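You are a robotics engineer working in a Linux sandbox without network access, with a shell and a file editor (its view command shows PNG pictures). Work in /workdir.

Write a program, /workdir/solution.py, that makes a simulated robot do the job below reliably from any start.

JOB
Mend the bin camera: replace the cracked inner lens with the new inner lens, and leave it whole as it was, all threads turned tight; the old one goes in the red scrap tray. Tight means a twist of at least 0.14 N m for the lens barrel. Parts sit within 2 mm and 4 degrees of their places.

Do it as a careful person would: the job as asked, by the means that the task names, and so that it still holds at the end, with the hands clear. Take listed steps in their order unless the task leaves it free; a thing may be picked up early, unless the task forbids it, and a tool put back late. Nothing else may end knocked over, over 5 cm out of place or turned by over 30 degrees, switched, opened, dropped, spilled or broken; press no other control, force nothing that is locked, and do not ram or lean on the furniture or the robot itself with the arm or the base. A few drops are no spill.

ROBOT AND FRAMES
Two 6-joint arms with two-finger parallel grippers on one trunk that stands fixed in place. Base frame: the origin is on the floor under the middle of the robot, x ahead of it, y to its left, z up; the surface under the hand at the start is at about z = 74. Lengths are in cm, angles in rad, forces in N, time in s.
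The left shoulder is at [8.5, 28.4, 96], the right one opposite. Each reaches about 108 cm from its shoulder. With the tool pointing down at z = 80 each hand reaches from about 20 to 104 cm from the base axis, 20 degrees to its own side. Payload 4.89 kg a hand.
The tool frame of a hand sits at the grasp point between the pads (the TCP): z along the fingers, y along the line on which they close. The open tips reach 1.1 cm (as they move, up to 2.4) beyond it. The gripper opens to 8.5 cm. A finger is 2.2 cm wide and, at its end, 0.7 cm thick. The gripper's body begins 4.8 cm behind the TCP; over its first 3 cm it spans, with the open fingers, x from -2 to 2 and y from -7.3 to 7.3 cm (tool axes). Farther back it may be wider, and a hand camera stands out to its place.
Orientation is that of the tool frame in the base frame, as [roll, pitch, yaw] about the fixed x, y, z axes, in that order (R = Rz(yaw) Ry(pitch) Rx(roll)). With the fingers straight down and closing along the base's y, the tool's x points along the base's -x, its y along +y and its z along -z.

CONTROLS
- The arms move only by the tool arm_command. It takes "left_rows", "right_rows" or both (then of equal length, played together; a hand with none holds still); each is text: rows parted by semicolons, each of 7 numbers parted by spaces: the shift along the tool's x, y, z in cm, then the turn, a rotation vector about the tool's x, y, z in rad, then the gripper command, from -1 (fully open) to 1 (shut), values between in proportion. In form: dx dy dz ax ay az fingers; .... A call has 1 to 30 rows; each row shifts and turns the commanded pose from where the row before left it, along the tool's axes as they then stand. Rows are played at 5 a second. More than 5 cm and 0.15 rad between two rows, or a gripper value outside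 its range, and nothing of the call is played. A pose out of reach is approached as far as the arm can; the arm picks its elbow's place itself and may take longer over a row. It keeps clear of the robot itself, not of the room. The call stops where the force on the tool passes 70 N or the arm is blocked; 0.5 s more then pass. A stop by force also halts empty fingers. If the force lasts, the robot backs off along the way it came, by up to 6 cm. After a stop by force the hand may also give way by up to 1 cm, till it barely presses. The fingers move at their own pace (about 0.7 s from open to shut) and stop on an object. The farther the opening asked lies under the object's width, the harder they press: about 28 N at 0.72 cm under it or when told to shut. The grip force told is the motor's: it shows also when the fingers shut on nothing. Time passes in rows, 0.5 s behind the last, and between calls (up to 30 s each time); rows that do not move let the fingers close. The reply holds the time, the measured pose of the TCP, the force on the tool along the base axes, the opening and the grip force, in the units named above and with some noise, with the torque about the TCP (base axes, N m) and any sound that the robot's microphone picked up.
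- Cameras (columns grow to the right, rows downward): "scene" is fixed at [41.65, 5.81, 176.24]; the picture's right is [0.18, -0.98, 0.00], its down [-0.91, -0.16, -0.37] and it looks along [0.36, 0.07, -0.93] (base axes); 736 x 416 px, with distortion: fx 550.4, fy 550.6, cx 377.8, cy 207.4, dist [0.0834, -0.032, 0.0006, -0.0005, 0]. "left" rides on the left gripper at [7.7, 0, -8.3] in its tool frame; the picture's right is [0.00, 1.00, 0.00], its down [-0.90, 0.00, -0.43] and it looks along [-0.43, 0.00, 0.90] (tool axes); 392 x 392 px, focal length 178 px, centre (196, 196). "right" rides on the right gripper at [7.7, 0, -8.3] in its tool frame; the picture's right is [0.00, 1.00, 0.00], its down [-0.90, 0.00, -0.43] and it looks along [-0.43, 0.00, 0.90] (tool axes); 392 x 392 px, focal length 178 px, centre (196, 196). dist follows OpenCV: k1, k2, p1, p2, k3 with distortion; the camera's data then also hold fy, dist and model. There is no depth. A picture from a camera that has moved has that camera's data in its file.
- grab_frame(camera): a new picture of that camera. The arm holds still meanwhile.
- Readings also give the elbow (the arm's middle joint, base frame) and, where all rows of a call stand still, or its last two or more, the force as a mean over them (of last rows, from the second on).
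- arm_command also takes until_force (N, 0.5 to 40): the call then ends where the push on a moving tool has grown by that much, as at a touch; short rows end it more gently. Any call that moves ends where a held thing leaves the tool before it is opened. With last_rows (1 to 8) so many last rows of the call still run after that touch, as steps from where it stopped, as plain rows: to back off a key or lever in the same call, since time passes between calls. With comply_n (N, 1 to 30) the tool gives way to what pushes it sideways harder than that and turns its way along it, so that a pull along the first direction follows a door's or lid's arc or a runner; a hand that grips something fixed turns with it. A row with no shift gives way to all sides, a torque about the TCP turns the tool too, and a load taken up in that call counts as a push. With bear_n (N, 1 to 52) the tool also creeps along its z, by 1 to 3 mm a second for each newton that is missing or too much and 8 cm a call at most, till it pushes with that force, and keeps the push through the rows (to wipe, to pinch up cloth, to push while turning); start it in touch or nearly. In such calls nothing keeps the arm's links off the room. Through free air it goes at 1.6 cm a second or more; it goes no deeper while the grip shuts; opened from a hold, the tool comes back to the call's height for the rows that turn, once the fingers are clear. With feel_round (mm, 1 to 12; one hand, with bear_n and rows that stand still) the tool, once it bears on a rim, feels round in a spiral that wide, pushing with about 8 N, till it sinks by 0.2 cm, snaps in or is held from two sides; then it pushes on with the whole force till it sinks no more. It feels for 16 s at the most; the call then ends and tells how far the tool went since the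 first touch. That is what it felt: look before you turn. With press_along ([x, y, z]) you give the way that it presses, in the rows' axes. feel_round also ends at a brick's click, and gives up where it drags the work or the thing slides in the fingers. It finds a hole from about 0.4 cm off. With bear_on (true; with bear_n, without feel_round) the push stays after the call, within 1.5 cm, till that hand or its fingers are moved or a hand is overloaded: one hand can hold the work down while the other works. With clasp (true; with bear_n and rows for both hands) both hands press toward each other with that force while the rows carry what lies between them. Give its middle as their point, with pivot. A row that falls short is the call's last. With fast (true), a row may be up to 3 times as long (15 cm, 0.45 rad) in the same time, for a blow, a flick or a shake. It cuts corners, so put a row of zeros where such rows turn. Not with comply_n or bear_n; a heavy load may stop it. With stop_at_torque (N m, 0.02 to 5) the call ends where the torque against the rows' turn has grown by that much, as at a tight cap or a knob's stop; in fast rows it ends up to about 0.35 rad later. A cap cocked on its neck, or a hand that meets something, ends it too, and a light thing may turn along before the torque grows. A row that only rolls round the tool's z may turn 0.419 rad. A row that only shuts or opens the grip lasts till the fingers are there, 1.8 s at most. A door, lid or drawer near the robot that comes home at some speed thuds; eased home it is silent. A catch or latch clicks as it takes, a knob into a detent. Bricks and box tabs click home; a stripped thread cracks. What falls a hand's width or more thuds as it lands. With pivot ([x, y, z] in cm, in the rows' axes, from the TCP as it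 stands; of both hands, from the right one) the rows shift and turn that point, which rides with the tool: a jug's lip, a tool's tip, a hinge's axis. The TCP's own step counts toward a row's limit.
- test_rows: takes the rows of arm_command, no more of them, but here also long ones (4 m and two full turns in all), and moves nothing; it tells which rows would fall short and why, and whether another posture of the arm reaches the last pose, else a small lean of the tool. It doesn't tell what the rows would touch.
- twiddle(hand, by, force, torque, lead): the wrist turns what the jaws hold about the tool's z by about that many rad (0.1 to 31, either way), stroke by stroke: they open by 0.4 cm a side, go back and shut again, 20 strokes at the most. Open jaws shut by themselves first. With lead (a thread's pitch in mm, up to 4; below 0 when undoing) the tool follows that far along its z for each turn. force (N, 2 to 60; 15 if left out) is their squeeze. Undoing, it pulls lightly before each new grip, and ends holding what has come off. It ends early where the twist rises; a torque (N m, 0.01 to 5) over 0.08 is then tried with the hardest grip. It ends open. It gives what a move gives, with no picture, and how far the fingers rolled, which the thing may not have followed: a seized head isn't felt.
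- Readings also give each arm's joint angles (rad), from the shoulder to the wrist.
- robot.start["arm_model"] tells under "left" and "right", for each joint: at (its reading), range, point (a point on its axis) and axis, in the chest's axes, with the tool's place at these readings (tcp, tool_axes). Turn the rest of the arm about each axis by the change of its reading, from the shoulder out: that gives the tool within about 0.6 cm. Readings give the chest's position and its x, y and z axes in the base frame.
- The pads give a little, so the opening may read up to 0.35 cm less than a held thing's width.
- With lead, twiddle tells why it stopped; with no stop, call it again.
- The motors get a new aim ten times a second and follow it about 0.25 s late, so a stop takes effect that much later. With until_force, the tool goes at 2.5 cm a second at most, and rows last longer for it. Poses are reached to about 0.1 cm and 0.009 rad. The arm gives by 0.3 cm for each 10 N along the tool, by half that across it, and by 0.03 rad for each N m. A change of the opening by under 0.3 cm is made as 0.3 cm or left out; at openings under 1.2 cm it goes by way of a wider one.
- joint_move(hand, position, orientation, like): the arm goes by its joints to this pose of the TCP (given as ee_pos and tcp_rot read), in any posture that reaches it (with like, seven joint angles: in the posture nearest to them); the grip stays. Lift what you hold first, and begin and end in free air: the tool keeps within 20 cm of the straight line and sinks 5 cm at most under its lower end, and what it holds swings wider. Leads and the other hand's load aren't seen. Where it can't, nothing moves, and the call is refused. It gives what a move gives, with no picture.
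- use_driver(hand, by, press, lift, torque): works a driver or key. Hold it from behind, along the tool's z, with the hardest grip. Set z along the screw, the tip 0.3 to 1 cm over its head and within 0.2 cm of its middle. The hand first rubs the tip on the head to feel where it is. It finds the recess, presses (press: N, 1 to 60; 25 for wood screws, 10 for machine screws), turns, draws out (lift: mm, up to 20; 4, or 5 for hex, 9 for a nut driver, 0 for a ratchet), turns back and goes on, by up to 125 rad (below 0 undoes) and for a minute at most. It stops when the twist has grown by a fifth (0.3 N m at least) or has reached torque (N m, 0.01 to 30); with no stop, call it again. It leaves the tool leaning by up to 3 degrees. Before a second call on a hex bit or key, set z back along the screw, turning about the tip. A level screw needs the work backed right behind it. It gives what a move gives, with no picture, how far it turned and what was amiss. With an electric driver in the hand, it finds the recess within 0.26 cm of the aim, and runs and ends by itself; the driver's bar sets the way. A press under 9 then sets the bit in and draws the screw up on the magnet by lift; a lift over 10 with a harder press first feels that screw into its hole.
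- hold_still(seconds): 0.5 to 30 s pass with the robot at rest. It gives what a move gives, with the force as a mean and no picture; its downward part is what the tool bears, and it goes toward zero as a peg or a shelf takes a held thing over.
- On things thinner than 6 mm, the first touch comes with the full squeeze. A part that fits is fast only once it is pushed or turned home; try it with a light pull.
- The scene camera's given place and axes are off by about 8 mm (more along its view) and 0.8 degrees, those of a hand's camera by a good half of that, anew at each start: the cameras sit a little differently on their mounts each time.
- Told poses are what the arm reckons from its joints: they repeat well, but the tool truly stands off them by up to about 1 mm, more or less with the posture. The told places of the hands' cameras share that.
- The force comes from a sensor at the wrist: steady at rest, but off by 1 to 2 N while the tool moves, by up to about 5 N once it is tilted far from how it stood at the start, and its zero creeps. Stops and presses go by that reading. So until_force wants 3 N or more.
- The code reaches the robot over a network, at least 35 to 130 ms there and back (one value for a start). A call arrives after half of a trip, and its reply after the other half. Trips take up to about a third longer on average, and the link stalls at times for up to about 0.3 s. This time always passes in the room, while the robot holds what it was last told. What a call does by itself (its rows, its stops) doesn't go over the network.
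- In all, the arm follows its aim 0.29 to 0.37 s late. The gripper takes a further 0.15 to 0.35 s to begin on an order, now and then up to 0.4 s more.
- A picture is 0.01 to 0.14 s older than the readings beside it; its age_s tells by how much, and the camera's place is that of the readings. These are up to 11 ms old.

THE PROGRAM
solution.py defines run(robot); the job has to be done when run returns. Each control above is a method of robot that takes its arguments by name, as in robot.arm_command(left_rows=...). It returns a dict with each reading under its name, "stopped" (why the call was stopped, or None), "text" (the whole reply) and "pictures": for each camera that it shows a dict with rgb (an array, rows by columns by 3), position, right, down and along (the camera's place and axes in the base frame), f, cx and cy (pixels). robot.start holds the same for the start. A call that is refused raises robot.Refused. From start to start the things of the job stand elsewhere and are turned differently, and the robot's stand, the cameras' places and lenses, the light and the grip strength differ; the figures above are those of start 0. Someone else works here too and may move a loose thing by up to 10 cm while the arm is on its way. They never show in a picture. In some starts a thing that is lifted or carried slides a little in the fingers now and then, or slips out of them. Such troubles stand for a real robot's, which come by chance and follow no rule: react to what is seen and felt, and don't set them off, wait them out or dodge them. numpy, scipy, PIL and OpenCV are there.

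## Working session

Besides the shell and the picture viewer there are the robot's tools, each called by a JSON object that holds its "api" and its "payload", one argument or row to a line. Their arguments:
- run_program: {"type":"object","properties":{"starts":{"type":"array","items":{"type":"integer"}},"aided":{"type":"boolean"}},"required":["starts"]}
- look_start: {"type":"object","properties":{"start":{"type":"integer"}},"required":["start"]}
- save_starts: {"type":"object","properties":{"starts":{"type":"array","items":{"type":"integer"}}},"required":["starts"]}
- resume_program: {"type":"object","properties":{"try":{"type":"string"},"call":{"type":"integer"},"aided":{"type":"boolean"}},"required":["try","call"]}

Start 0 reads:
clock: 0.0
left_ee_pos: [68.61, 39.93, 107.16]
left_tcp_rot: [3.142, 0.0, -3.142]
left_contact_force: [0.0, 0.0, 0.0]
left_moment: [0.0, 0.0, 0.0]
left_grip_width: 8.52
left_finger_force: 0.1
left_joint angles: [-0.183, 0.295, 0.0, 1.41, 1.707, 1.571, -0.182]
left_elbow: [18.31, 43.62, 136.7]
right_ee_pos: [47.03, -6.28, 113.65]
right_tcp_rot: [-3.142, 0.0, 3.142]
right_contact_force: [0.0, 0.0, 0.0]
right_moment: [0.0, 0.0, 0.0]
right_grip_width: 8.52
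right_finger_force: 0.0
right_joint angles: [0.468, 0.082, 0.0, 1.503, 1.585, 1.571, 0.468]
right_elbow: [8.8, -39.8, 138.39]
chest position: [0.01, -0.01, 96.0]
chest axes: [[1.0, 0.0, 0.0], [0.0, 1.0, 0.0], [0.0, 0.0, 1.0]]
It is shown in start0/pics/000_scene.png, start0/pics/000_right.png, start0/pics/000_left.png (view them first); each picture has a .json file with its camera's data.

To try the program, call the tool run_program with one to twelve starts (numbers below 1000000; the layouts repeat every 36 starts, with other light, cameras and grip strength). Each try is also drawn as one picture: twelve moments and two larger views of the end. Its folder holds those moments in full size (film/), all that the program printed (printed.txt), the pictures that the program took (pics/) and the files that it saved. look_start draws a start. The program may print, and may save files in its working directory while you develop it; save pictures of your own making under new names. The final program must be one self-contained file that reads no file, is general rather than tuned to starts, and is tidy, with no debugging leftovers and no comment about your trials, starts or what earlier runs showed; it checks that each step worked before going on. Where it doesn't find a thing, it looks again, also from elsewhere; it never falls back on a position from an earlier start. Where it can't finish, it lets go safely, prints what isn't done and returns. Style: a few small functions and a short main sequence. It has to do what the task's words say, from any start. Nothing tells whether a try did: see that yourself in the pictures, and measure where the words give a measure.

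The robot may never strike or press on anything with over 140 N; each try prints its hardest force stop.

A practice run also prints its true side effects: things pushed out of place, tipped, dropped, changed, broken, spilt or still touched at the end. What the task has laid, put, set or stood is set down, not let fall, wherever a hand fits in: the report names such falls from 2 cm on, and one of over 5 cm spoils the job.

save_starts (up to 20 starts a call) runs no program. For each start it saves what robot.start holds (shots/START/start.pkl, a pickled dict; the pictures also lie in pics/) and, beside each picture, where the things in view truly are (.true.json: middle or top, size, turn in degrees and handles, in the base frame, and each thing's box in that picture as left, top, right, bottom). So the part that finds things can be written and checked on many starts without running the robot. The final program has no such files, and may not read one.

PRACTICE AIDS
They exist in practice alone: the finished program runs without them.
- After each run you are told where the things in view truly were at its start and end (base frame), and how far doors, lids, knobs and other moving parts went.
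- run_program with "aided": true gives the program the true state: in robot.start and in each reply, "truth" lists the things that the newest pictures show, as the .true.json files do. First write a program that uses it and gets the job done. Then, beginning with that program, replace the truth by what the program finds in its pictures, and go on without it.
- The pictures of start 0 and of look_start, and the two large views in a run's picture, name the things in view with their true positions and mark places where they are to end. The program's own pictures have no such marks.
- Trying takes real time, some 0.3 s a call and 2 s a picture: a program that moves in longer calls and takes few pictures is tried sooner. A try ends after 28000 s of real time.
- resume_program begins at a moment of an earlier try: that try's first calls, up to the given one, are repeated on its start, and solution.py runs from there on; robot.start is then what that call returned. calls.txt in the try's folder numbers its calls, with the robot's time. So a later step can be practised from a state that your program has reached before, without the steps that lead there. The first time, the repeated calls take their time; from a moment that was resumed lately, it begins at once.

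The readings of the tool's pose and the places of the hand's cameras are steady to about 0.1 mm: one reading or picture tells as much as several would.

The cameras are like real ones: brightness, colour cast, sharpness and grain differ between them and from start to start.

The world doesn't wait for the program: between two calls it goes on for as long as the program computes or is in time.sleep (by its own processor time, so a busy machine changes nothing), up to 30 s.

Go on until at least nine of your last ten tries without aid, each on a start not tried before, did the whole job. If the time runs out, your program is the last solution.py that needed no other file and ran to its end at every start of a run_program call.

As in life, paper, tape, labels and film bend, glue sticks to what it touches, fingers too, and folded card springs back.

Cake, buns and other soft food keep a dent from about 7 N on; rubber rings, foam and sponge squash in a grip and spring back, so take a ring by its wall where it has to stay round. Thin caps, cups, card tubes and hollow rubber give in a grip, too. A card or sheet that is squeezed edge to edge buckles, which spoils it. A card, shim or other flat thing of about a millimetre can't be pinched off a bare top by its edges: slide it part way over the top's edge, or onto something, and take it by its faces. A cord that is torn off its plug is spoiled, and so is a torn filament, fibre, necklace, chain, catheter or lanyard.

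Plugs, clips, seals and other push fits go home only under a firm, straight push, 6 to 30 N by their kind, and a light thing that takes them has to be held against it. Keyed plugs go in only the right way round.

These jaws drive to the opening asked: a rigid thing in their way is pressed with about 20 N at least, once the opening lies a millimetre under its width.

```bash
cd /workdir; ls -laR . | head -50; cat start0/pics/*.json
```

```text
.:
total 16
drwxr-xr-x  4 agent agent 4096 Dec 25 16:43 .
drwxr-xr-x 22 root  root  4096 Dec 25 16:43 ..
drwxr-xr-x  2 agent agent 4096 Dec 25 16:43 pics
drwxr-xr-x  3 agent agent 4096 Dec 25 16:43 start0

./pics:
total 8
drwxr-xr-x 2 agent agent 4096 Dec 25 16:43 .
drwxr-xr-x 4 agent agent 4096 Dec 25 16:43 ..

./start0:
total 12
drwxr-xr-x 3 agent agent 4096 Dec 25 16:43 .
drwxr-xr-x 4 agent agent 4096 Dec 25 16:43 ..
drwxr-xr-x 2 agent agent 4096 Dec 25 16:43 pics

./start0/pics:
total 896
drwxr-xr-x 2 agent agent   4096 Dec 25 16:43 .
drwxr-xr-x 3 agent agent   4096 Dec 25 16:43 ..
-rw-r--r-- 1 agent agent    190 Jan  1  1970 000_left.json
-rw-r--r-- 1 agent agent 230456 Jan  1  1970 000_left.png
-rw-r--r-- 1 agent agent    192 Jan  1  1970 000_right.json
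-rw-r--r-- 1 agent agent 199664 Jan  1  1970 000_right.png
-rw-r--r-- 1 agent agent    273 Jan  1  1970 000_scene.json
-rw-r--r-- 1 agent agent 462264 Jan  1  1970 000_scene.png
{"position": [60.96, 39.91, 115.54], "right": [-0.0003, 1.0, 0.0003], "down": [0.903, 0.0002, 0.4295], "along": [0.4295, 0.0004, -0.903], "f": 177.6, "cx": 196.0, "cy": 196.0, "age_s": 0.02}{"position": [39.34, -6.19, 121.94], "right": [0.0002, 1.0, 0.001], "down": [0.9028, -0.0007, 0.4302], "along": [0.4302, 0.0009, -0.9028], "f": 177.6, "cx": 196.0, "cy": 196.0, "age_s": 0.017}{"position": [41.65, 5.81, 176.24], "right": [0.1771, -0.9842, 0.0], "down": [-0.9148, -0.1646, -0.3688], "along": [0.3629, 0.0653, -0.9295], "f": 550.4, "cx": 377.8, "cy": 207.4, "fy": 550.6, "dist": [0.0834, -0.032, 0.0006, -0.0005, 0], "model": "radial", "age_s": 0.125}
```

View /workdir/start0/pics/000_scene.png

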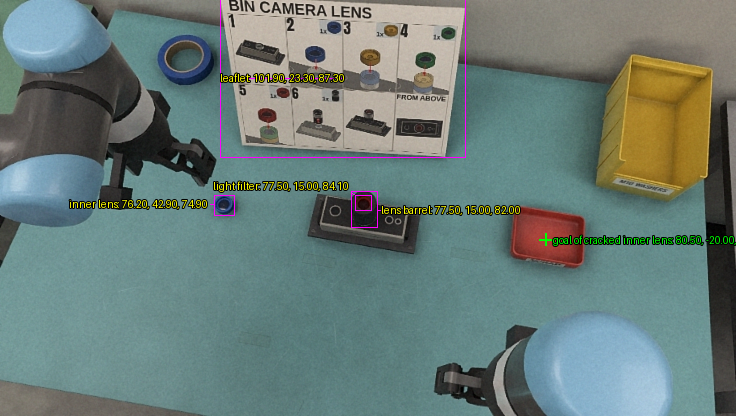

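View /workdir/start0/pics/000_right.png

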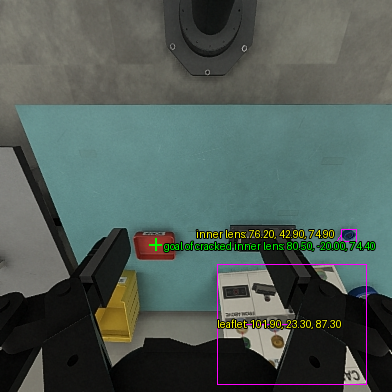

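View /workdir/start0/pics/000_left.png

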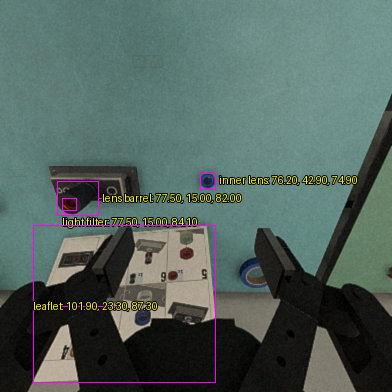

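```bash
cd /workdir; python3 -c "
from PIL import Image
im=Image.open('start0/pics/000_scene.png')
im.crop((210,0,480,165)).resize((1350,825),Image.LANCZOS).save('pics/leaf0.png')
im.crop((200,170,440,270)).resize((1440,600),Image.LANCZOS).save('pics/cam0.png')
"; nproc; free -g; python3 --version; pip list 2>/dev/null
```

```text
2
               total        used        free      shared  buff/cache   available
Mem:               3           0           3           0           0           3
Swap:              0           0           0
Python 3.13.15
```

{"api": "save_starts", "payload": {
  "starts": [0,1,2,3,4,5,6,7,8,9,10,11]
}}

```text
shots/0: start.pkl, pics/000_scene.true.json, pics/000_right.true.json, pics/000_left.true.json
shots/1: start.pkl, pics/000_scene.true.json, pics/000_right.true.json, pics/000_left.true.json
shots/2: start.pkl, pics/000_scene.true.json, pics/000_right.true.json, pics/000_left.true.json
shots/3: start.pkl, pics/000_scene.true.json, pics/000_right.true.json, pics/000_left.true.json
shots/4: start.pkl, pics/000_scene.true.json, pics/000_right.true.json, pics/000_left.true.json
shots/5: start.pkl, pics/000_scene.true.json, pics/000_right.true.json, pics/000_left.true.json
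shots/6: start.pkl, pics/000_scene.true.json, pics/000_right.true.json, pics/000_left.true.json
shots/7: start.pkl, pics/000_scene.true.json, pics/000_right.true.json, pics/000_left.true.json
shots/8: start.pkl, pics/000_scene.true.json, pics/000_right.true.json, pics/000_left.true.json
shots/9: start.pkl, pics/000_scene.true.json, pics/000_right.true.json, pics/000_left.true.json
shots/10: start.pkl, pics/000_scene.true.json, pics/000_right.true.json, pics/000_left.true.json
shots/11: start.pkl, pics/000_scene.true.json, pics/000_right.true.json, pics/000_left.true.json
```

View /workdir/pics/leaf0.png

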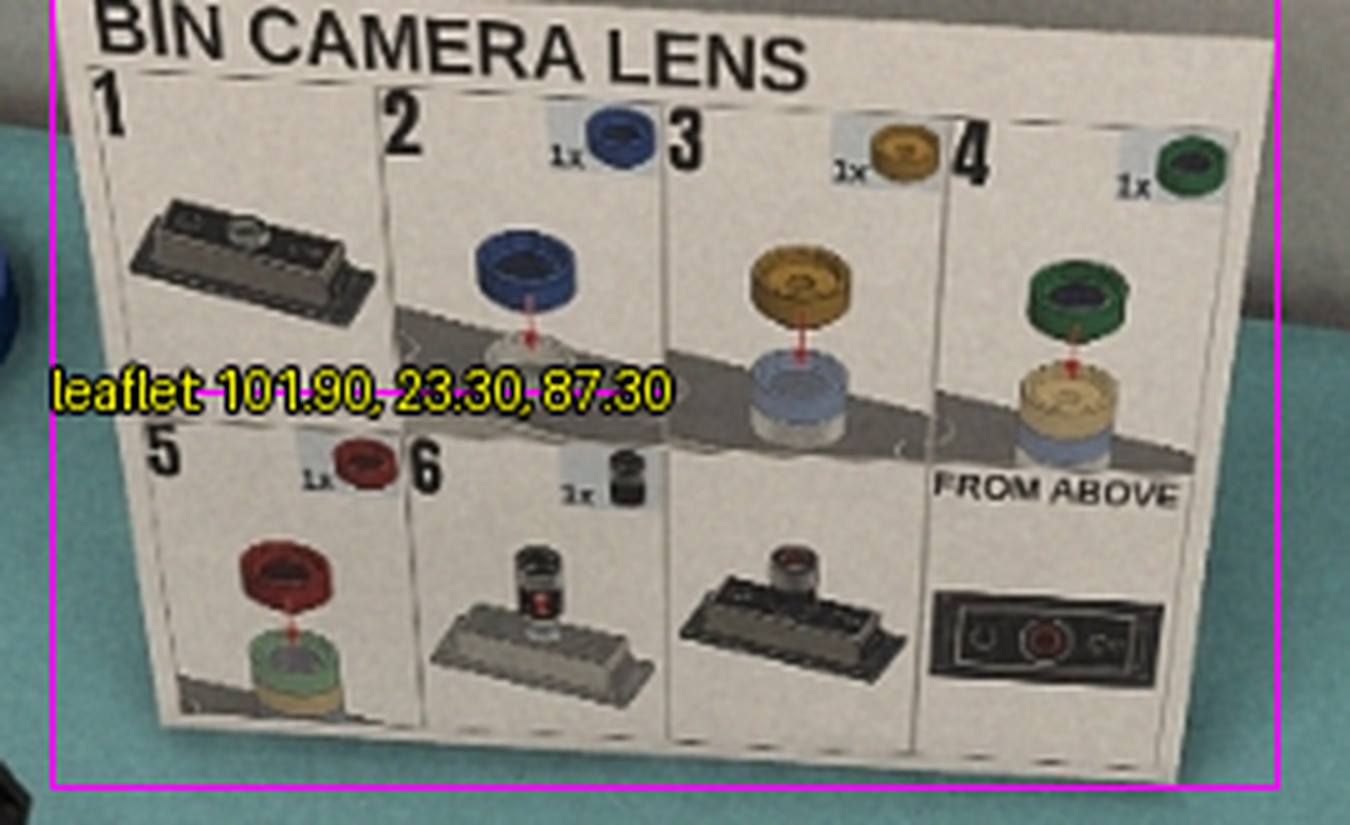

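```bash
cd /workdir; ls shots/0/pics; cat shots/0/pics/000_scene.true.json; echo; cat shots/0/pics/000_left.true.json; python3 -c "
import pickle
s=pickle.load(open('shots/0/start.pkl','rb'))
for k,v in s.items():
    if k=='pictures':
        for c,p in v.items(): print(c,{a:(b if a!='rgb' else b.shape) for a,b in p.items()})
    else: print(k,':',v)
"
```

```text
000_left.json
000_left.png
000_left.true.json
000_right.json
000_right.png
000_right.true.json
000_scene.json
000_scene.png
000_scene.true.json
{"time_s": 0.0, "things": [{"name": "inner lens", "centre": [76.2, 42.9, 74.9], "size": [3.6, 3.6, 1.7], "yaw": 66.0, "tilt": 0, "foot_top_z": [74.0, 75.7], "box": [214, 195, 234, 215]}, {"name": "light filter", "centre": [77.5, 15.0, 84.1], "size": [3.6, 3.6, 1.7], "yaw": -90.0, "tilt": 0, "foot_top_z": [83.2, 85.0], "box": [355, 195, 371, 210]}, {"name": "lens barrel", "centre": [77.5, 15.0, 82.0], "size": [4.6, 4.6, 6.7], "yaw": -90.0, "tilt": 0, "foot_top_z": [78.6, 85.4], "box": [351, 191, 377, 227]}, {"name": "red scrap tray", "top": [80.5, -20.0, 74.4], "size": [12.0, 9.0], "yaw": 90.0}, {"name": "leaflet", "centre": [101.9, 23.3, 87.3], "size": [42.0, 19.3, 26.5], "yaw": -83.0, "tilt": 0, "foot_top_z": [74.0, 100.5], "box": [220, -4, 465, 157]}]}
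{"time_s": 0.0, "things": [{"name": "inner lens", "centre": [76.2, 42.9, 74.9], "size": [3.6, 3.6, 1.7], "yaw": 66.0, "tilt": 0, "foot_top_z": [74.0, 75.7], "box": [200, 173, 215, 189]}, {"name": "light filter", "centre": [77.5, 15.0, 84.1], "size": [3.6, 3.6, 1.7], "yaw": -90.0, "tilt": 0, "foot_top_z": [83.2, 85.0], "box": [62, 198, 76, 210]}, {"name": "lens barrel", "centre": [77.5, 15.0, 82.0], "size": [4.6, 4.6, 6.7], "yaw": -90.0, "tilt": 0, "foot_top_z": [78.6, 85.4], "box": [57, 181, 98, 215]}, {"name": "red scrap tray", "top": [80.5, -20.0, 74.4], "size": [12.0, 9.0], "yaw": 90.0}, {"name": "leaflet", "centre": [101.9, 23.3, 87.3], "size": [42.0, 19.3, 26.5], "yaw": -83.0, "tilt": 0, "foot_top_z": [74.0, 100.5], "box": [33, 225, 215, 382]}]}stopped : None
text : clock: 0.0
left_ee_pos: [68.61, 39.93, 107.16]
left_tcp_rot: [3.142, 0.0, -3.142]
left_contact_force: [0.0, 0.0, 0.0]
left_moment: [0.0, 0.0, 0.0]
left_grip_width: 8.52
left_finger_force: 0.1
left_joint angles: [-0.183, 0.295, 0.0, 1.41, 1.707, 1.571, -0.182]
left_elbow: [18.31, 43.62, 136.7]
right_ee_pos: [47.03, -6.28, 113.65]
right_tcp_rot: [-3.142, 0.0, 3.142]
right_contact_force: [0.0, 0.0, 0.0]
right_moment: [0.0, 0.0, 0.0]
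right_grip_width: 8.52
right_finger_force: 0.0
right_joint angles: [0.468, 0.082, 0.0, 1.503, 1.585, 1.571, 0.468]
right_elbow: [8.8, -39.8, 138.39]
chest position: [0.01, -0.01, 96.0]
chest axes: [[1.0, 0.0, 0.0], [0.0, 1.0, 0.0], [0.0, 0.0, 1.0]]
clock : 0.0
left_ee_pos : [68.61, 39.93, 107.16]
left_tcp_rot : [3.142, 0.0, -3.142]
left_contact_force : [0.0, 0.0, 0.0]
left_moment : [0.0, 0.0, 0.0]
left_grip_width : 8.52
left_finger_force : 0.1
left_joint angles : [-0.183, 0.295, 0.0, 1.41, 1.707, 1.571, -0.182]
left_elbow : [18.31, 43.62, 136.7]
right_ee_pos : [47.03, -6.28, 113.65]
right_tcp_rot : [-3.142, 0.0, 3.142]
right_contact_force : [0.0, 0.0, 0.0]
right_moment : [0.0, 0.0, 0.0]
right_grip_width : 8.52
right_finger_force : 0.0
right_joint angles : [0.468, 0.082, 0.0, 1.503, 1.585, 1.571, 0.468]
right_elbow : [8.8, -39.8, 138.39]
chest position : [0.01, -0.01, 96.0]
chest axes : [[1.0, 0.0, 0.0], [0.0, 1.0, 0.0], [0.0, 0.0, 1.0]]
scene {'position': array([ 41.65,   5.81, 176.24]), 'right': array([ 0.1771, -0.9842,  0.    ]), 'down': array([-0.9148, -0.1646, -0.3688]), 'along': array([ 0.3629,  0.0653, -0.9295]), 'f': 550.4, 'cx': 377.8, 'cy': 207.4, 'fy': 550.6, 'dist': array([ 0.0834, -0.032 ,  0.0006, -0.0005,  0.    ]), 'model': 'radial', 'age_s': 0.125, 'rgb': (416, 736, 3)}
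right {'position': array([ 39.34,  -6.19, 121.94]), 'right': array([2.e-04, 1.e+00, 1.e-03]), 'down': array([ 9.028e-01, -7.000e-04,  4.302e-01]), 'along': array([ 4.302e-01,  9.000e-04, -9.028e-01]), 'f': 177.6, 'cx': 196.0, 'cy': 196.0, 'age_s': 0.017, 'rgb': (392, 392, 3)}
left {'position': array([ 60.96,  39.91, 115.54]), 'right': array([-3.e-04,  1.e+00,  3.e-04]), 'down': array([9.030e-01, 2.000e-04, 4.295e-01]), 'along': array([ 4.295e-01,  4.000e-04, -9.030e-01]), 'f': 177.6, 'cx': 196.0, 'cy': 196.0, 'age_s': 0.02, 'rgb': (392, 392, 3)}
arm_model : {'left': {'at': [-0.18256, 0.29531, 0.0, 1.41092, 1.70606, 1.5708, -0.18239], 'range': [[-2.96706, 2.96706], [-1.65806, 1.95477], [0.0, 0.0], [0.03491, 2.86234], [-1.15192, 4.76475], [-2.96706, 2.96706], [-3.05433, 3.05433]], 'point': [[6.0, 42.0, 0.0], [8.51, 28.43, 0.0], [8.51, 28.43, 0.0], [18.29, 43.56, 40.66], [56.49, 50.61, 35.37], [58.79, 38.12, 35.37], [68.62, 39.93, 25.37]], 'axis': [[0.0, 0.0, -1.0], [-0.1815, 0.9834, 0.0], [0.0, 0.0, 0.0], [-0.1815, 0.9834, 0.0], [0.1815, -0.9834, 0.0], [0.9834, 0.1815, -0.0001], [0.0001, 0.0001, 1.0]], 'slides': [False, False, False, False, False, False, False], 'tcp': [68.62, 39.93, 11.16], 'tool_axes': [[-1.0, -0.0002, 0.0001], [-0.0002, 1.0, -0.0001], [-0.0001, -0.0001, -1.0]]}, 'right': {'at': [0.46722, 0.08255, 0.0, 1.50186, 1.58546, 1.57045, 0.46775], 'range': [[-2.96706, 2.96706], [-1.65806, 1.95477], [0.0, 0.0], [0.03491, 2.86234], [-1.15192, 4.76475], [-2.96706, 2.96706], [-3.05433, 3.05433]], 'point': [[6.0, -42.0, 0.0], [-0.22, -29.68, 0.0], [-0.22, -29.68, 0.0], [8.81, -39.8, 42.36], [43.81, -22.14, 41.82], [38.09, -10.8, 41.82], [47.02, -6.29, 31.83]], 'axis': [[0.0, 0.0, 1.0], [-0.4505, 0.8928, 0.0], [0.0, 0.0, 0.0], [-0.4505, 0.8928, 0.0], [0.4505, -0.8928,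 0.0], [-0.8928, -0.4505, -0.001], [0.0008, 0.0007, -1.0]], 'slides': [False, False, False, False, False, False, False], 'tcp': [47.03, -6.28, 17.63], 'tool_axes': [[-1.0, 0.0005, -0.0008], [0.0005, 1.0, 0.0007], [0.0008, 0.0007, -1.0]]}}
```

{"api": "save_starts", "payload": {
  "starts": [12,13,14,15,16,17,18,19,20,21,22,23]
}}

```text
shots/12: start.pkl, pics/000_scene.true.json, pics/000_right.true.json, pics/000_left.true.json
shots/13: start.pkl, pics/000_scene.true.json, pics/000_right.true.json, pics/000_left.true.json
shots/14: start.pkl, pics/000_scene.true.json, pics/000_right.true.json, pics/000_left.true.json
shots/15: start.pkl, pics/000_scene.true.json, pics/000_right.true.json, pics/000_left.true.json
shots/16: start.pkl, pics/000_scene.true.json, pics/000_right.true.json, pics/000_left.true.json
shots/17: start.pkl, pics/000_scene.true.json, pics/000_right.true.json, pics/000_left.true.json
shots/18: start.pkl, pics/000_scene.true.json, pics/000_right.true.json, pics/000_left.true.json
shots/19: start.pkl, pics/000_scene.true.json, pics/000_right.true.json, pics/000_left.true.json
shots/20: start.pkl, pics/000_scene.true.json, pics/000_right.true.json, pics/000_left.true.json
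shots/21: start.pkl, pics/000_scene.true.json, pics/000_right.true.json, pics/000_left.true.json
shots/22: start.pkl, pics/000_scene.true.json, pics/000_right.true.json, pics/000_left.true.json
shots/23: start.pkl, pics/000_scene.true.json, pics/000_right.true.json, pics/000_left.true.json
```

```bash
cd /workdir; python3 -c "
import pickle,json,numpy as np
from PIL import Image
ims=[]
for i in range(24):
    s=pickle.load(open(f'shots/{i}/start.pkl','rb'))
    ims.append(s['pictures']['scene']['rgb'])
    t=json.load(open(f'shots/{i}/pics/000_scene.true.json'))
    print(i,s['left_ee_pos'],s['right_ee_pos'],s['pictures']['scene']['position'],s['chest position'])
    for th in t['things']: print('    ',th['name'],th.get('centre',th.get('top')),th['size'],th['yaw'],th.get('foot_top_z'))
for k in range(4):
    g=np.vstack([np.hstack(ims[6*k+2*r:6*k+2*r+2]) for r in range(3)])
    Image.fromarray(g).save(f'pics/grid{k}.png')
"
```

```text
0 [68.61, 39.93, 107.16] [47.03, -6.28, 113.65] [ 41.65   5.81 176.24] [0.01, -0.01, 96.0]
     inner lens [76.2, 42.9, 74.9] [3.6, 3.6, 1.7] 66.0 [74.0, 75.7]
     light filter [77.5, 15.0, 84.1] [3.6, 3.6, 1.7] -90.0 [83.2, 85.0]
     lens barrel [77.5, 15.0, 82.0] [4.6, 4.6, 6.7] -90.0 [78.6, 85.4]
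     red scrap tray [80.5, -20.0, 74.4] [12.0, 9.0] 90.0 None
     leaflet [101.9, 23.3, 87.3] [42.0, 19.3, 26.5] -83.0 [74.0, 100.5]
1 [60.73, 26.63, 113.54] [53.62, -16.12, 111.82] [ 50.45  -4.42 172.11] [-0.0, -0.01, 95.99]
     inner lens [83.9, 16.3, 74.9] [3.6, 3.6, 1.7] 56.0 [74.0, 75.7]
     light filter [72.5, 10.0, 84.1] [3.6, 3.6, 1.7] -90.0 [83.2, 85.0]
     lens barrel [72.5, 10.0, 82.0] [4.6, 4.6, 6.7] -90.0 [78.6, 85.4]
     red scrap tray [75.5, -25.0, 74.4] [12.0, 9.0] 90.0 None
     scrap tray [75.5, -25.0, 75.5] [13.0, 10.0, 3.0] -90.0 [74.0, 77.0]
2 [60.89, 44.61, 113.1] [55.39, -8.82, 108.46] [ 45.93   4.68 175.24] [0.0, -0.01, 96.02]
     inner lens [95.7, 33.8, 74.9] [3.6, 3.6, 1.7] 104.0 [74.0, 75.7]
     light filter [82.5, 15.0, 84.1] [3.6, 3.6, 1.7] -90.0 [83.2, 85.0]
     lens barrel [82.5, 15.0, 82.0] [4.6, 4.6, 6.7] -90.0 [78.6, 85.4]
     red scrap tray [85.5, -20.0, 74.4] [12.0, 9.0] 90.0 None
3 [48.39, 28.24, 107.2] [54.24, -14.05, 110.03] [ 43.18 -17.97 174.04] [-0.0, -0.0, 96.02]
     inner lens [61.3, 18.3, 74.9] [3.6, 3.6, 1.7] 69.0 [74.0, 75.7]
     light filter [72.5, 10.0, 84.1] [3.6, 3.6, 1.7] -90.0 [83.2, 85.0]
     lens barrel [72.5, 10.0, 82.0] [4.6, 4.6, 6.7] -90.0 [78.6, 85.4]
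     red scrap tray [75.5, -25.0, 74.4] [12.0, 9.0] 90.0 None
     scrap tray [75.5, -25.0, 75.5] [13.0, 10.0, 3.0] -90.0 [74.0, 77.0]
4 [61.54, 24.65, 110.02] [49.95, -25.44, 110.09] [ 53.   -12.95 175.3 ] [0.01, -0.01, 96.0]
     inner lens [72.2, 18.7, 74.9] [3.6, 3.6, 1.7] -22.0 [74.0, 75.7]
     light filter [77.5, 0.0, 84.1] [3.6, 3.6, 1.7] -90.0 [83.2, 85.0]
     lens barrel [77.5, 0.0, 82.0] [4.6, 4.6, 6.7] -90.0 [78.6, 85.4]
     red scrap tray [80.5, -35.0, 74.4] [12.0, 9.0] 90.0 None
5 [48.65, 27.86, 112.06] [53.21, -17.69, 113.75] [ 18.98  83.39 220.6 ] [0.0, -0.01, 96.0]
     inner lens [75.9, 31.5, 74.9] [3.6, 3.6, 1.7] 87.0 [74.0, 75.7]
     light filter [72.5, 15.0, 84.1] [3.6, 3.6, 1.7] -90.0 [83.2, 85.0]
     lens barrel [72.5, 15.0, 82.0] [4.6, 4.6, 6.7] -90.0 [78.6, 85.4]
     red scrap tray [75.5, -20.0, 74.4] [12.0, 9.0] 90.0 None
     scrap tray [75.5, -20.0, 75.5] [13.0, 10.0, 3.0] -90.0 [74.0, 77.0]
6 [51.26, 22.68, 107.68] [53.95, -15.25, 108.44] [ 54.67 -24.84 169.11] [0.02, -0.0, 96.0]
     inner lens [93.0, 25.1, 74.9] [3.6, 3.6, 1.7] 6.0 [74.0, 75.7]
     light filter [82.5, 10.0, 84.1] [3.6, 3.6, 1.7] -90.0 [83.2, 85.0]
     lens barrel [82.5, 10.0, 82.0] [4.6, 4.6, 6.7] -90.0 [78.6, 85.4]
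     red scrap tray [85.5, -25.0, 74.4] [12.0, 9.0] 90.0 None
7 [60.21, 23.06, 113.71] [63.32, -37.53, 109.71] [ 43.02  57.69 134.69] [-0.01, 0.02, 96.01]
     inner lens [87.0, -12.3, 74.9] [3.6, 3.6, 1.7] -100.0 [74.0, 75.7]
     light filter [77.5, -5.0, 84.1] [3.6, 3.6, 1.7] -90.0 [83.2, 85.0]
     lens barrel [77.5, -5.0, 82.0] [4.6, 4.6, 6.7] -90.0 [78.6, 85.4]
     red scrap tray [80.5, -40.0, 74.4] [12.0, 9.0] 90.0 None
     scrap tray [80.5, -40.0, 75.5] [13.0, 10.0, 3.0] -90.0 [74.0, 77.0]
8 [52.92, 18.46, 103.07] [52.66, -19.29, 108.74] [ 34.38 -17.08 169.15] [0.01, 0.0, 96.01]
     inner lens [63.4, 6.2, 74.9] [3.6, 3.6, 1.7] -30.0 [74.0, 75.7]
     light filter [77.5, 0.0, 84.1] [3.6, 3.6, 1.7] -90.0 [83.2, 85.0]
     lens barrel [77.5, 0.0, 82.0] [4.6, 4.6, 6.7] -90.0 [78.6, 85.4]
     red scrap tray [80.5, -35.0, 74.4] [12.0, 9.0] 90.0 None
9 [61.39, 34.6, 113.64] [67.75, -28.18, 103.63] [ 56.6   19.55 177.26] [-0.02, -0.01, 95.99]
     inner lens [85.1, 27.7, 74.9] [3.6, 3.6, 1.7] 45.0 [74.0, 75.7]
     light filter [87.5, 5.0, 84.1] [3.6, 3.6, 1.7] -90.0 [83.2, 85.0]
     lens barrel [87.5, 5.0, 82.0] [4.6, 4.6, 6.7] -90.0 [78.6, 85.4]
     red scrap tray [90.5, -30.0, 74.4] [12.0, 9.0] 90.0 None
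     scrap tray [90.5, -30.0, 75.5] [13.0, 10.0, 3.0] -90.0 [74.0, 77.0]
10 [65.36, 34.89, 107.8] [53.21, -17.69, 107.6] [ 42.8    1.02 172.27] [-0.0, 0.02, 96.0]
     inner lens [70.2, 32.0, 74.9] [3.6, 3.6, 1.7] -105.0 [74.0, 75.7]
     light filter [77.5, 15.0, 84.1] [3.6, 3.6, 1.7] -90.0 [83.2, 85.0]
     lens barrel [77.5, 15.0, 82.0] [4.6, 4.6, 6.7] -90.0 [78.6, 85.4]
     red scrap tray [80.5, -20.0, 74.4] [12.0, 9.0] 90.0 None
     scrap tray [80.5, -20.0, 75.5] [13.0, 10.0, 3.0] -90.0 [74.0, 77.0]
     leaflet [97.5, 16.1, 87.3] [42.0, 19.3, 26.5] -76.0 [74.0, 100.5]
11 [49.86, 25.61, 110.83] [54.11, -25.07, 107.1] [ 57.72 -27.86 176.94] [0.01, 0.01, 95.99]
     inner lens [76.5, 11.4, 74.9] [3.6, 3.6, 1.7] -101.0 [74.0, 75.7]
     light filter [87.5, 5.0, 84.1] [3.6, 3.6, 1.7] -90.0 [83.2, 85.0]
     lens barrel [87.5, 5.0, 82.0] [4.6, 4.6, 6.7] -90.0 [78.6, 85.4]
     red scrap tray [90.5, -30.0, 74.4] [12.0, 9.0] 90.0 None
12 [59.79, 32.74, 106.16] [68.77, -33.18, 106.77] [ 56.48  -9.64 177.55] [0.01, -0.02, 96.0]
     inner lens [72.5, 12.8, 74.9] [3.6, 3.6, 1.7] 30.0 [74.0, 75.7]
     light filter [82.5, 5.0, 84.1] [3.6, 3.6, 1.7] -90.0 [83.2, 85.0]
     lens barrel [82.5, 5.0, 82.0] [4.6, 4.6, 6.7] -90.0 [78.6, 85.4]
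     red scrap tray [85.5, -30.0, 74.4] [12.0, 9.0] 90.0 None
     scrap tray [85.5, -30.0, 75.5] [13.0, 10.0, 3.0] -90.0 [74.0, 77.0]
13 [59.13, 32.74, 111.74] [54.35, -13.65, 113.37] [ 36.37  15.93 177.48] [-0.0, 0.01, 96.0]
     inner lens [65.0, 31.7, 74.9] [3.6, 3.6, 1.7] -148.0 [74.0, 75.7]
     light filter [72.5, 5.0, 84.1] [3.6, 3.6, 1.7] -90.0 [83.2, 85.0]
     lens barrel [72.5, 5.0, 82.0] [4.6, 4.6, 6.7] -90.0 [78.6, 85.4]
     red scrap tray [75.5, -30.0, 74.4] [12.0, 9.0] 90.0 None
14 [55.25, 32.81, 109.45] [52.57, -19.44, 104.0] [ 50.26  -5.05 174.6 ] [0.01, -0.03, 96.0]
     inner lens [78.8, 27.1, 74.9] [3.6, 3.6, 1.7] -55.0 [74.0, 75.7]
     light filter [82.5, 10.0, 84.1] [3.6, 3.6, 1.7] -90.0 [83.2, 85.0]
     lens barrel [82.5, 10.0, 82.0] [4.6, 4.6, 6.7] -90.0 [78.6, 85.4]
     red scrap tray [85.5, -25.0, 74.4] [12.0, 9.0] 90.0 None
     scrap tray [85.5, -25.0, 75.5] [13.0, 10.0, 3.0] -90.0 [74.0, 77.0]
15 [58.71, 23.22, 111.86] [57.2, -16.2, 113.82] [ 42.73  10.94 178.31] [0.0, -0.01, 96.0]
     inner lens [63.6, 29.3, 74.9] [3.6, 3.6, 1.7] -3.0 [74.0, 75.7]
     light filter [72.5, 5.0, 84.1] [3.6, 3.6, 1.7] -90.0 [83.2, 85.0]
     lens barrel [72.5, 5.0, 82.0] [4.6, 4.6, 6.7] -90.0 [78.6, 85.4]
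     red scrap tray [75.5, -30.0, 74.4] [12.0, 9.0] 90.0 None
16 [50.73, 23.83, 110.73] [61.96, -22.51, 105.33] [ 55.67  49.68 157.51] [0.0, -0.0, 96.0]
     inner lens [84.5, 23.5, 74.9] [3.6, 3.6, 1.7] 180.0 [74.0, 75.7]
     light filter [87.5, 5.0, 84.1] [3.6, 3.6, 1.7] -90.0 [83.2, 85.0]
     lens barrel [87.5, 5.0, 82.0] [4.6, 4.6, 6.7] -90.0 [78.6, 85.4]
     red scrap tray [90.5, -30.0, 74.4] [12.0, 9.0] 90.0 None
     scrap tray [90.5, -30.0, 75.5] [13.0, 10.0, 3.0] -90.0 [74.0, 77.0]
17 [49.14, 26.98, 110.87] [52.79, -18.67, 104.76] [ 44.18 -16.4  170.31] [0.01, 0.01, 95.99]
     inner lens [74.8, 26.1, 74.9] [3.6, 3.6, 1.7] 151.0 [74.0, 75.7]
     light filter [72.5, 10.0, 84.1] [3.6, 3.6, 1.7] -90.0 [83.2, 85.0]
     lens barrel [72.5, 10.0, 82.0] [4.6, 4.6, 6.7] -90.0 [78.6, 85.4]
     red scrap tray [75.5, -25.0, 74.4] [12.0, 9.0] 90.0 None
     scrap tray [75.5, -25.0, 75.5] [13.0, 10.0, 3.0] -90.0 [74.0, 77.0]
18 [54.26, 14.11, 108.31] [51.11, -23.16, 112.36] [ 47.22 -15.1  171.79] [-0.0, -0.01, 96.02]
     inner lens [88.7, 8.2, 74.9] [3.6, 3.6, 1.7] -46.0 [74.0, 75.7]
     light filter [77.5, -5.0, 84.1] [3.6, 3.6, 1.7] -90.0 [83.2, 85.0]
     lens barrel [77.5, -5.0, 82.0] [4.6, 4.6, 6.7] -90.0 [78.6, 85.4]
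     red scrap tray [80.5, -40.0, 74.4] [12.0, 9.0] 90.0 None
19 [69.93, 34.47, 104.78] [52.76, -18.91, 109.92] [ 42.85 105.55 141.93] [-0.0, -0.0, 95.99]
     inner lens [83.8, 7.3, 74.9] [3.6, 3.6, 1.7] -68.0 [74.0, 75.7]
     light filter [77.5, 5.0, 84.1] [3.6, 3.6, 1.7] -90.0 [83.2, 85.0]
     lens barrel [77.5, 5.0, 82.0] [4.6, 4.6, 6.7] -90.0 [78.6, 85.4]
     red scrap tray [80.5, -30.0, 74.4] [12.0, 9.0] 90.0 None
     leaflet [102.1, 15.4, 87.3] [42.0, 19.3, 26.5] -104.0 [74.0, 100.5]
20 [49.5, 26.26, 112.45] [54.07, -14.58, 102.92] [ 45.68 -25.29 172.71] [-0.01, -0.0, 96.0]
     inner lens [59.6, 6.5, 74.9] [3.6, 3.6, 1.7] 149.0 [74.0, 75.7]
     light filter [72.5, 10.0, 84.1] [3.6, 3.6, 1.7] -90.0 [83.2, 85.0]
     lens barrel [72.5, 10.0, 82.0] [4.6, 4.6, 6.7] -90.0 [78.6, 85.4]
     red scrap tray [75.5, -25.0, 74.4] [12.0, 9.0] 90.0 None
     scrap tray [75.5, -25.0, 75.5] [13.0, 10.0, 3.0] -90.0 [74.0, 77.0]
21 [59.5, 31.77, 103.23] [50.55, -24.11, 113.38] [ 35.67 -10.26 175.91] [0.0, -0.0, 96.0]
     inner lens [58.7, 14.7, 74.9] [3.6, 3.6, 1.7] -156.0 [74.0, 75.7]
     light filter [72.5, 5.0, 84.1] [3.6, 3.6, 1.7] -90.0 [83.2, 85.0]
     lens barrel [72.5, 5.0, 82.0] [4.6, 4.6, 6.7] -90.0 [78.6, 85.4]
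     red scrap tray [75.5, -30.0, 74.4] [12.0, 9.0] 90.0 None
22 [58.17, 20.54, 112.57] [51.72, -21.55, 105.18] [ 51.41 -21.84 173.37] [-0.01, -0.0, 96.01]
     inner lens [71.8, 14.5, 74.9] [3.6, 3.6, 1.7] 76.0 [74.0, 75.7]
     light filter [82.5, 5.0, 84.1] [3.6, 3.6, 1.7] -90.0 [83.2, 85.0]
     lens barrel [82.5, 5.0, 82.0] [4.6, 4.6, 6.7] -90.0 [78.6, 85.4]
     red scrap tray [85.5, -30.0, 74.4] [12.0, 9.0] 90.0 None
23 [50.35, 24.53, 107.38] [63.69, -33.73, 109.84] [ 47.88  -6.96 174.47] [-0.0, -0.01, 96.0]
     inner lens [79.1, 15.8, 74.9] [3.6, 3.6, 1.7] -89.0 [74.0, 75.7]
     light filter [72.5, 0.0, 84.1] [3.6, 3.6, 1.7] -90.0 [83.2, 85.0]
     lens barrel [72.5, 0.0, 82.0] [4.6, 4.6, 6.7] -90.0 [78.6, 85.4]
     red scrap tray [75.5, -35.0, 74.4] [12.0, 9.0] 90.0 None
     scrap tray [75.5, -35.0, 75.5] [13.0, 10.0, 3.0] -90.0 [74.0, 77.0]
```

View /workdir/pics/grid0.png

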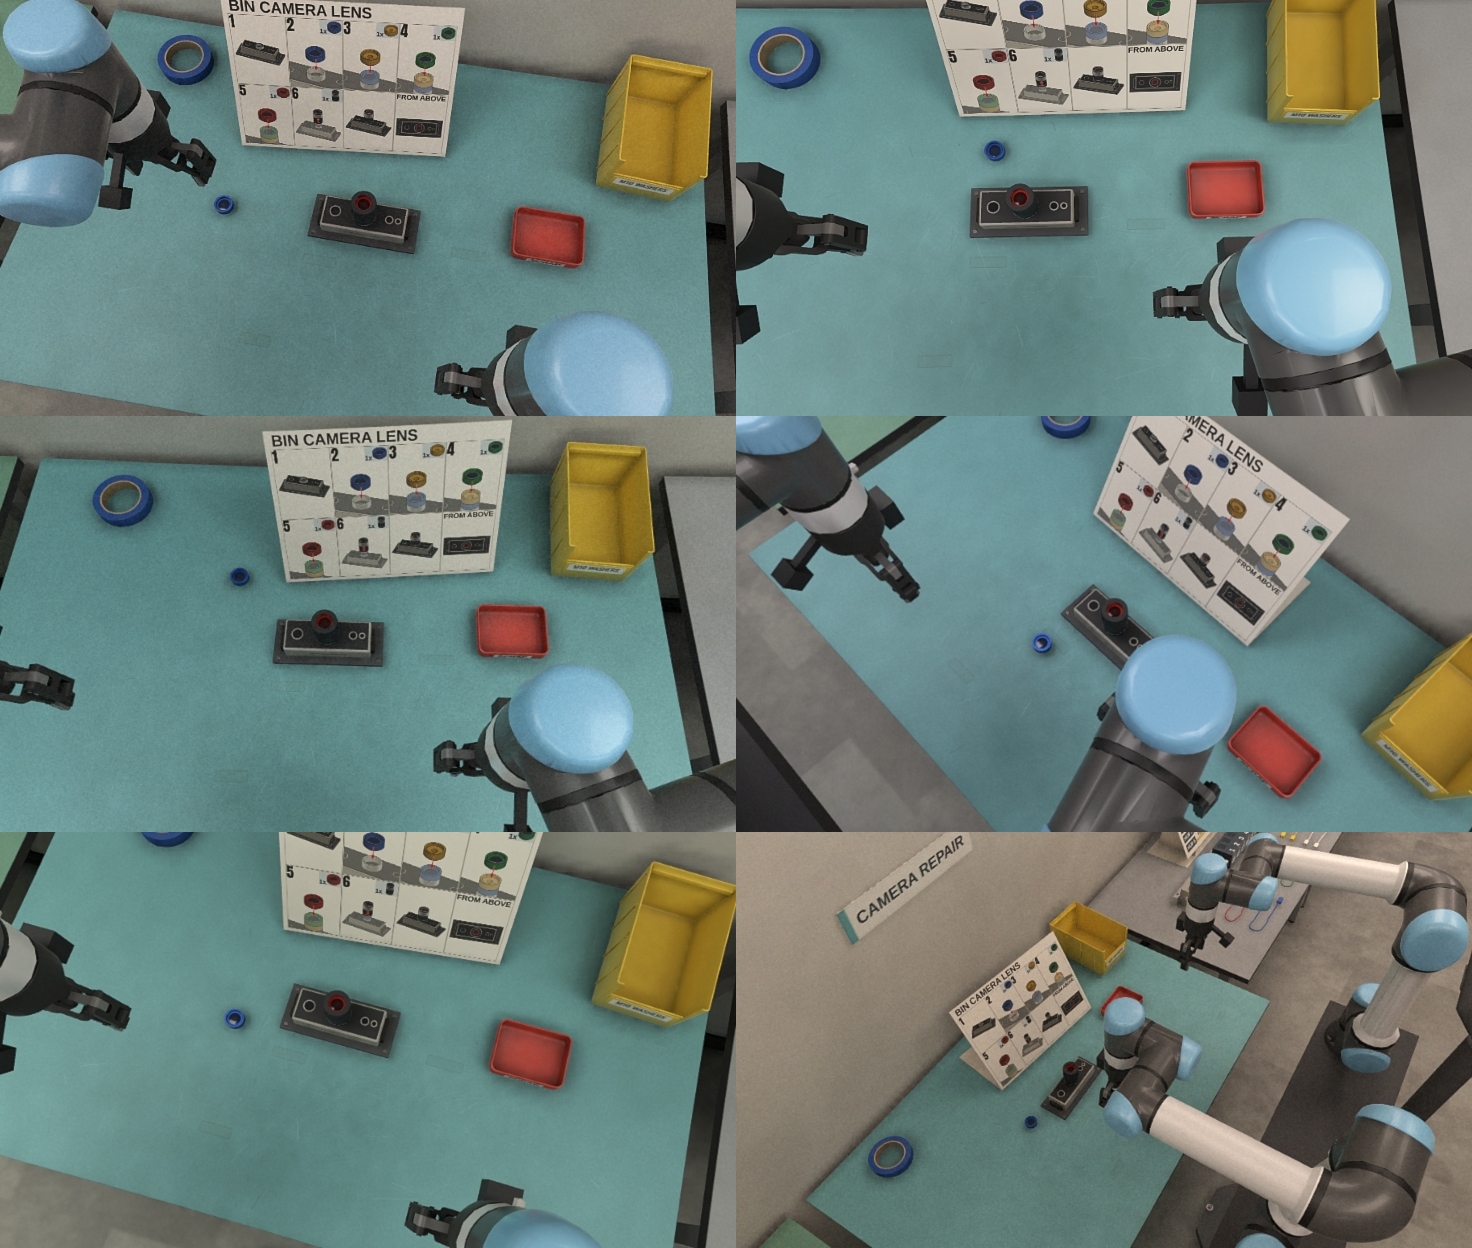

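View /workdir/pics/grid1.png

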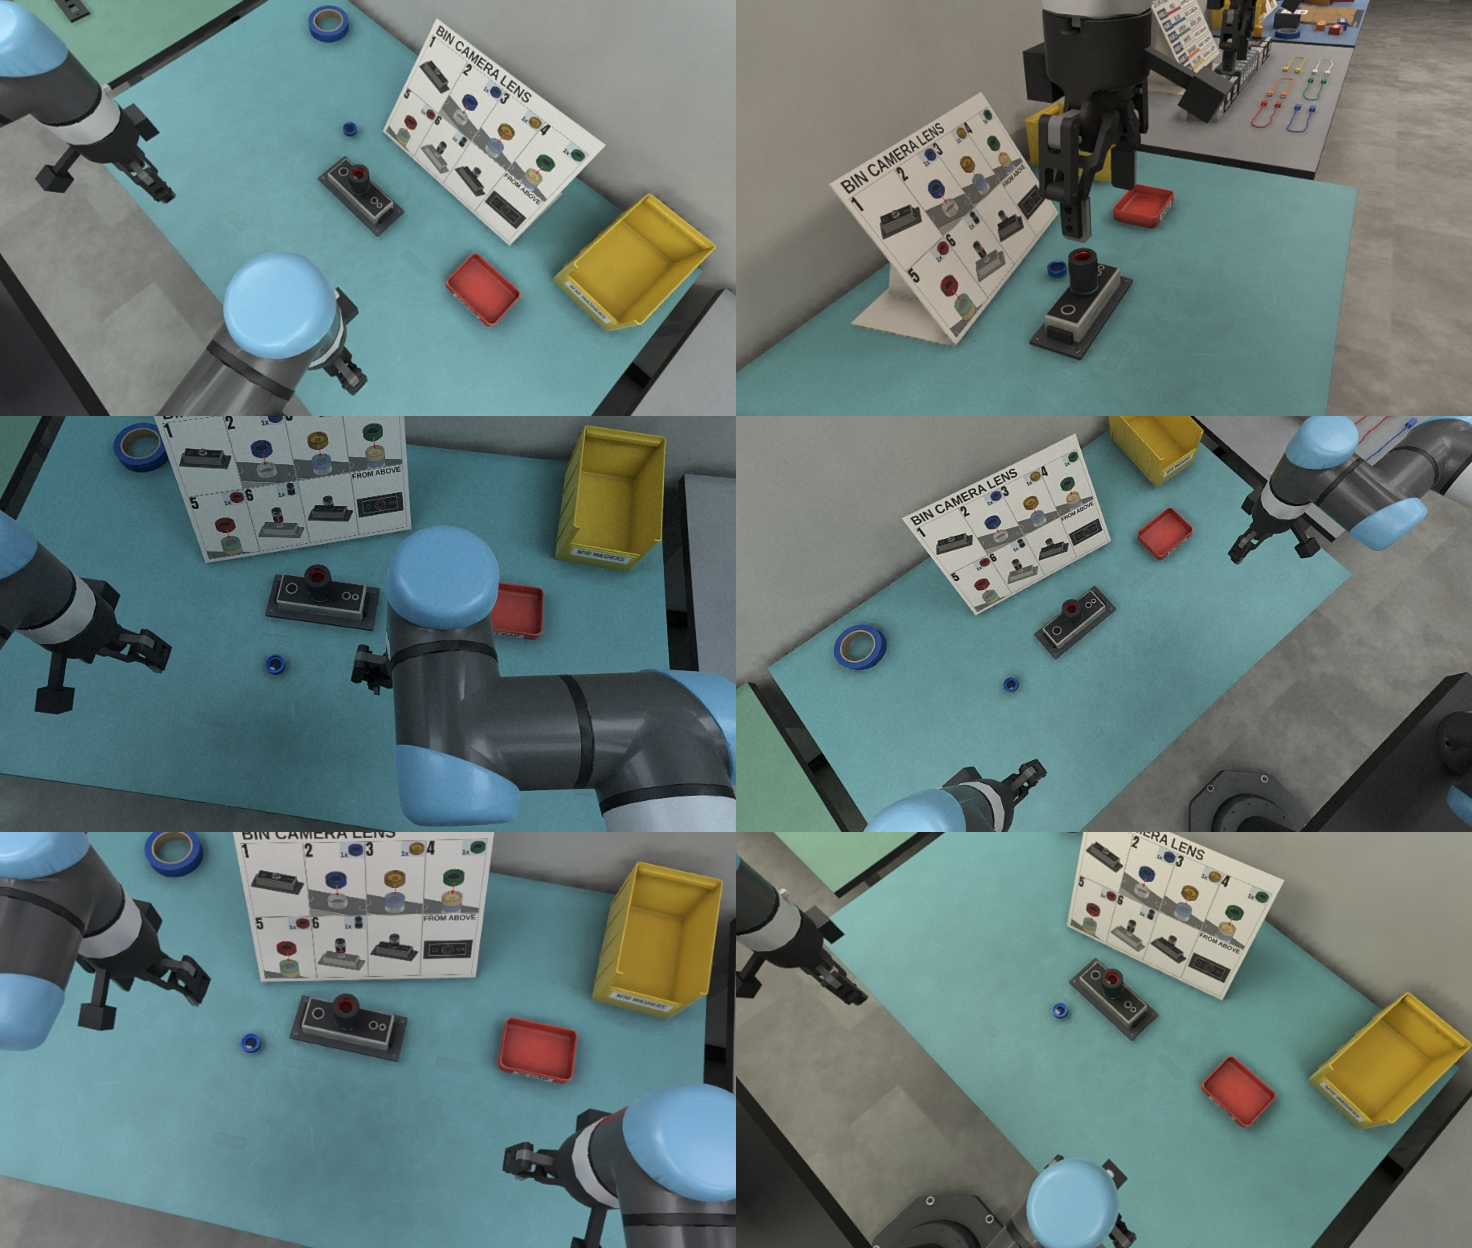

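{"api": "save_starts", "payload": {
  "starts": [24,25,26,27,28,29,30,31,32,33,34,35]
}}

```text
shots/24: start.pkl, pics/000_scene.true.json, pics/000_right.true.json, pics/000_left.true.json
shots/25: start.pkl, pics/000_scene.true.json, pics/000_right.true.json, pics/000_left.true.json
shots/26: start.pkl, pics/000_scene.true.json, pics/000_right.true.json, pics/000_left.true.json
shots/27: start.pkl, pics/000_scene.true.json, pics/000_right.true.json, pics/000_left.true.json
shots/28: start.pkl, pics/000_scene.true.json, pics/000_right.true.json, pics/000_left.true.json
shots/29: start.pkl, pics/000_scene.true.json, pics/000_right.true.json, pics/000_left.true.json
shots/30: start.pkl, pics/000_scene.true.json, pics/000_right.true.json, pics/000_left.true.json
shots/31: start.pkl, pics/000_scene.true.json, pics/000_right.true.json, pics/000_left.true.json
shots/32: start.pkl, pics/000_scene.true.json, pics/000_right.true.json, pics/000_left.true.json
shots/33: start.pkl, pics/000_scene.true.json, pics/000_right.true.json, pics/000_left.true.json
shots/34: start.pkl, pics/000_scene.true.json, pics/000_right.true.json, pics/000_left.true.json
shots/35: start.pkl, pics/000_scene.true.json, pics/000_right.true.json, pics/000_left.true.json
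```

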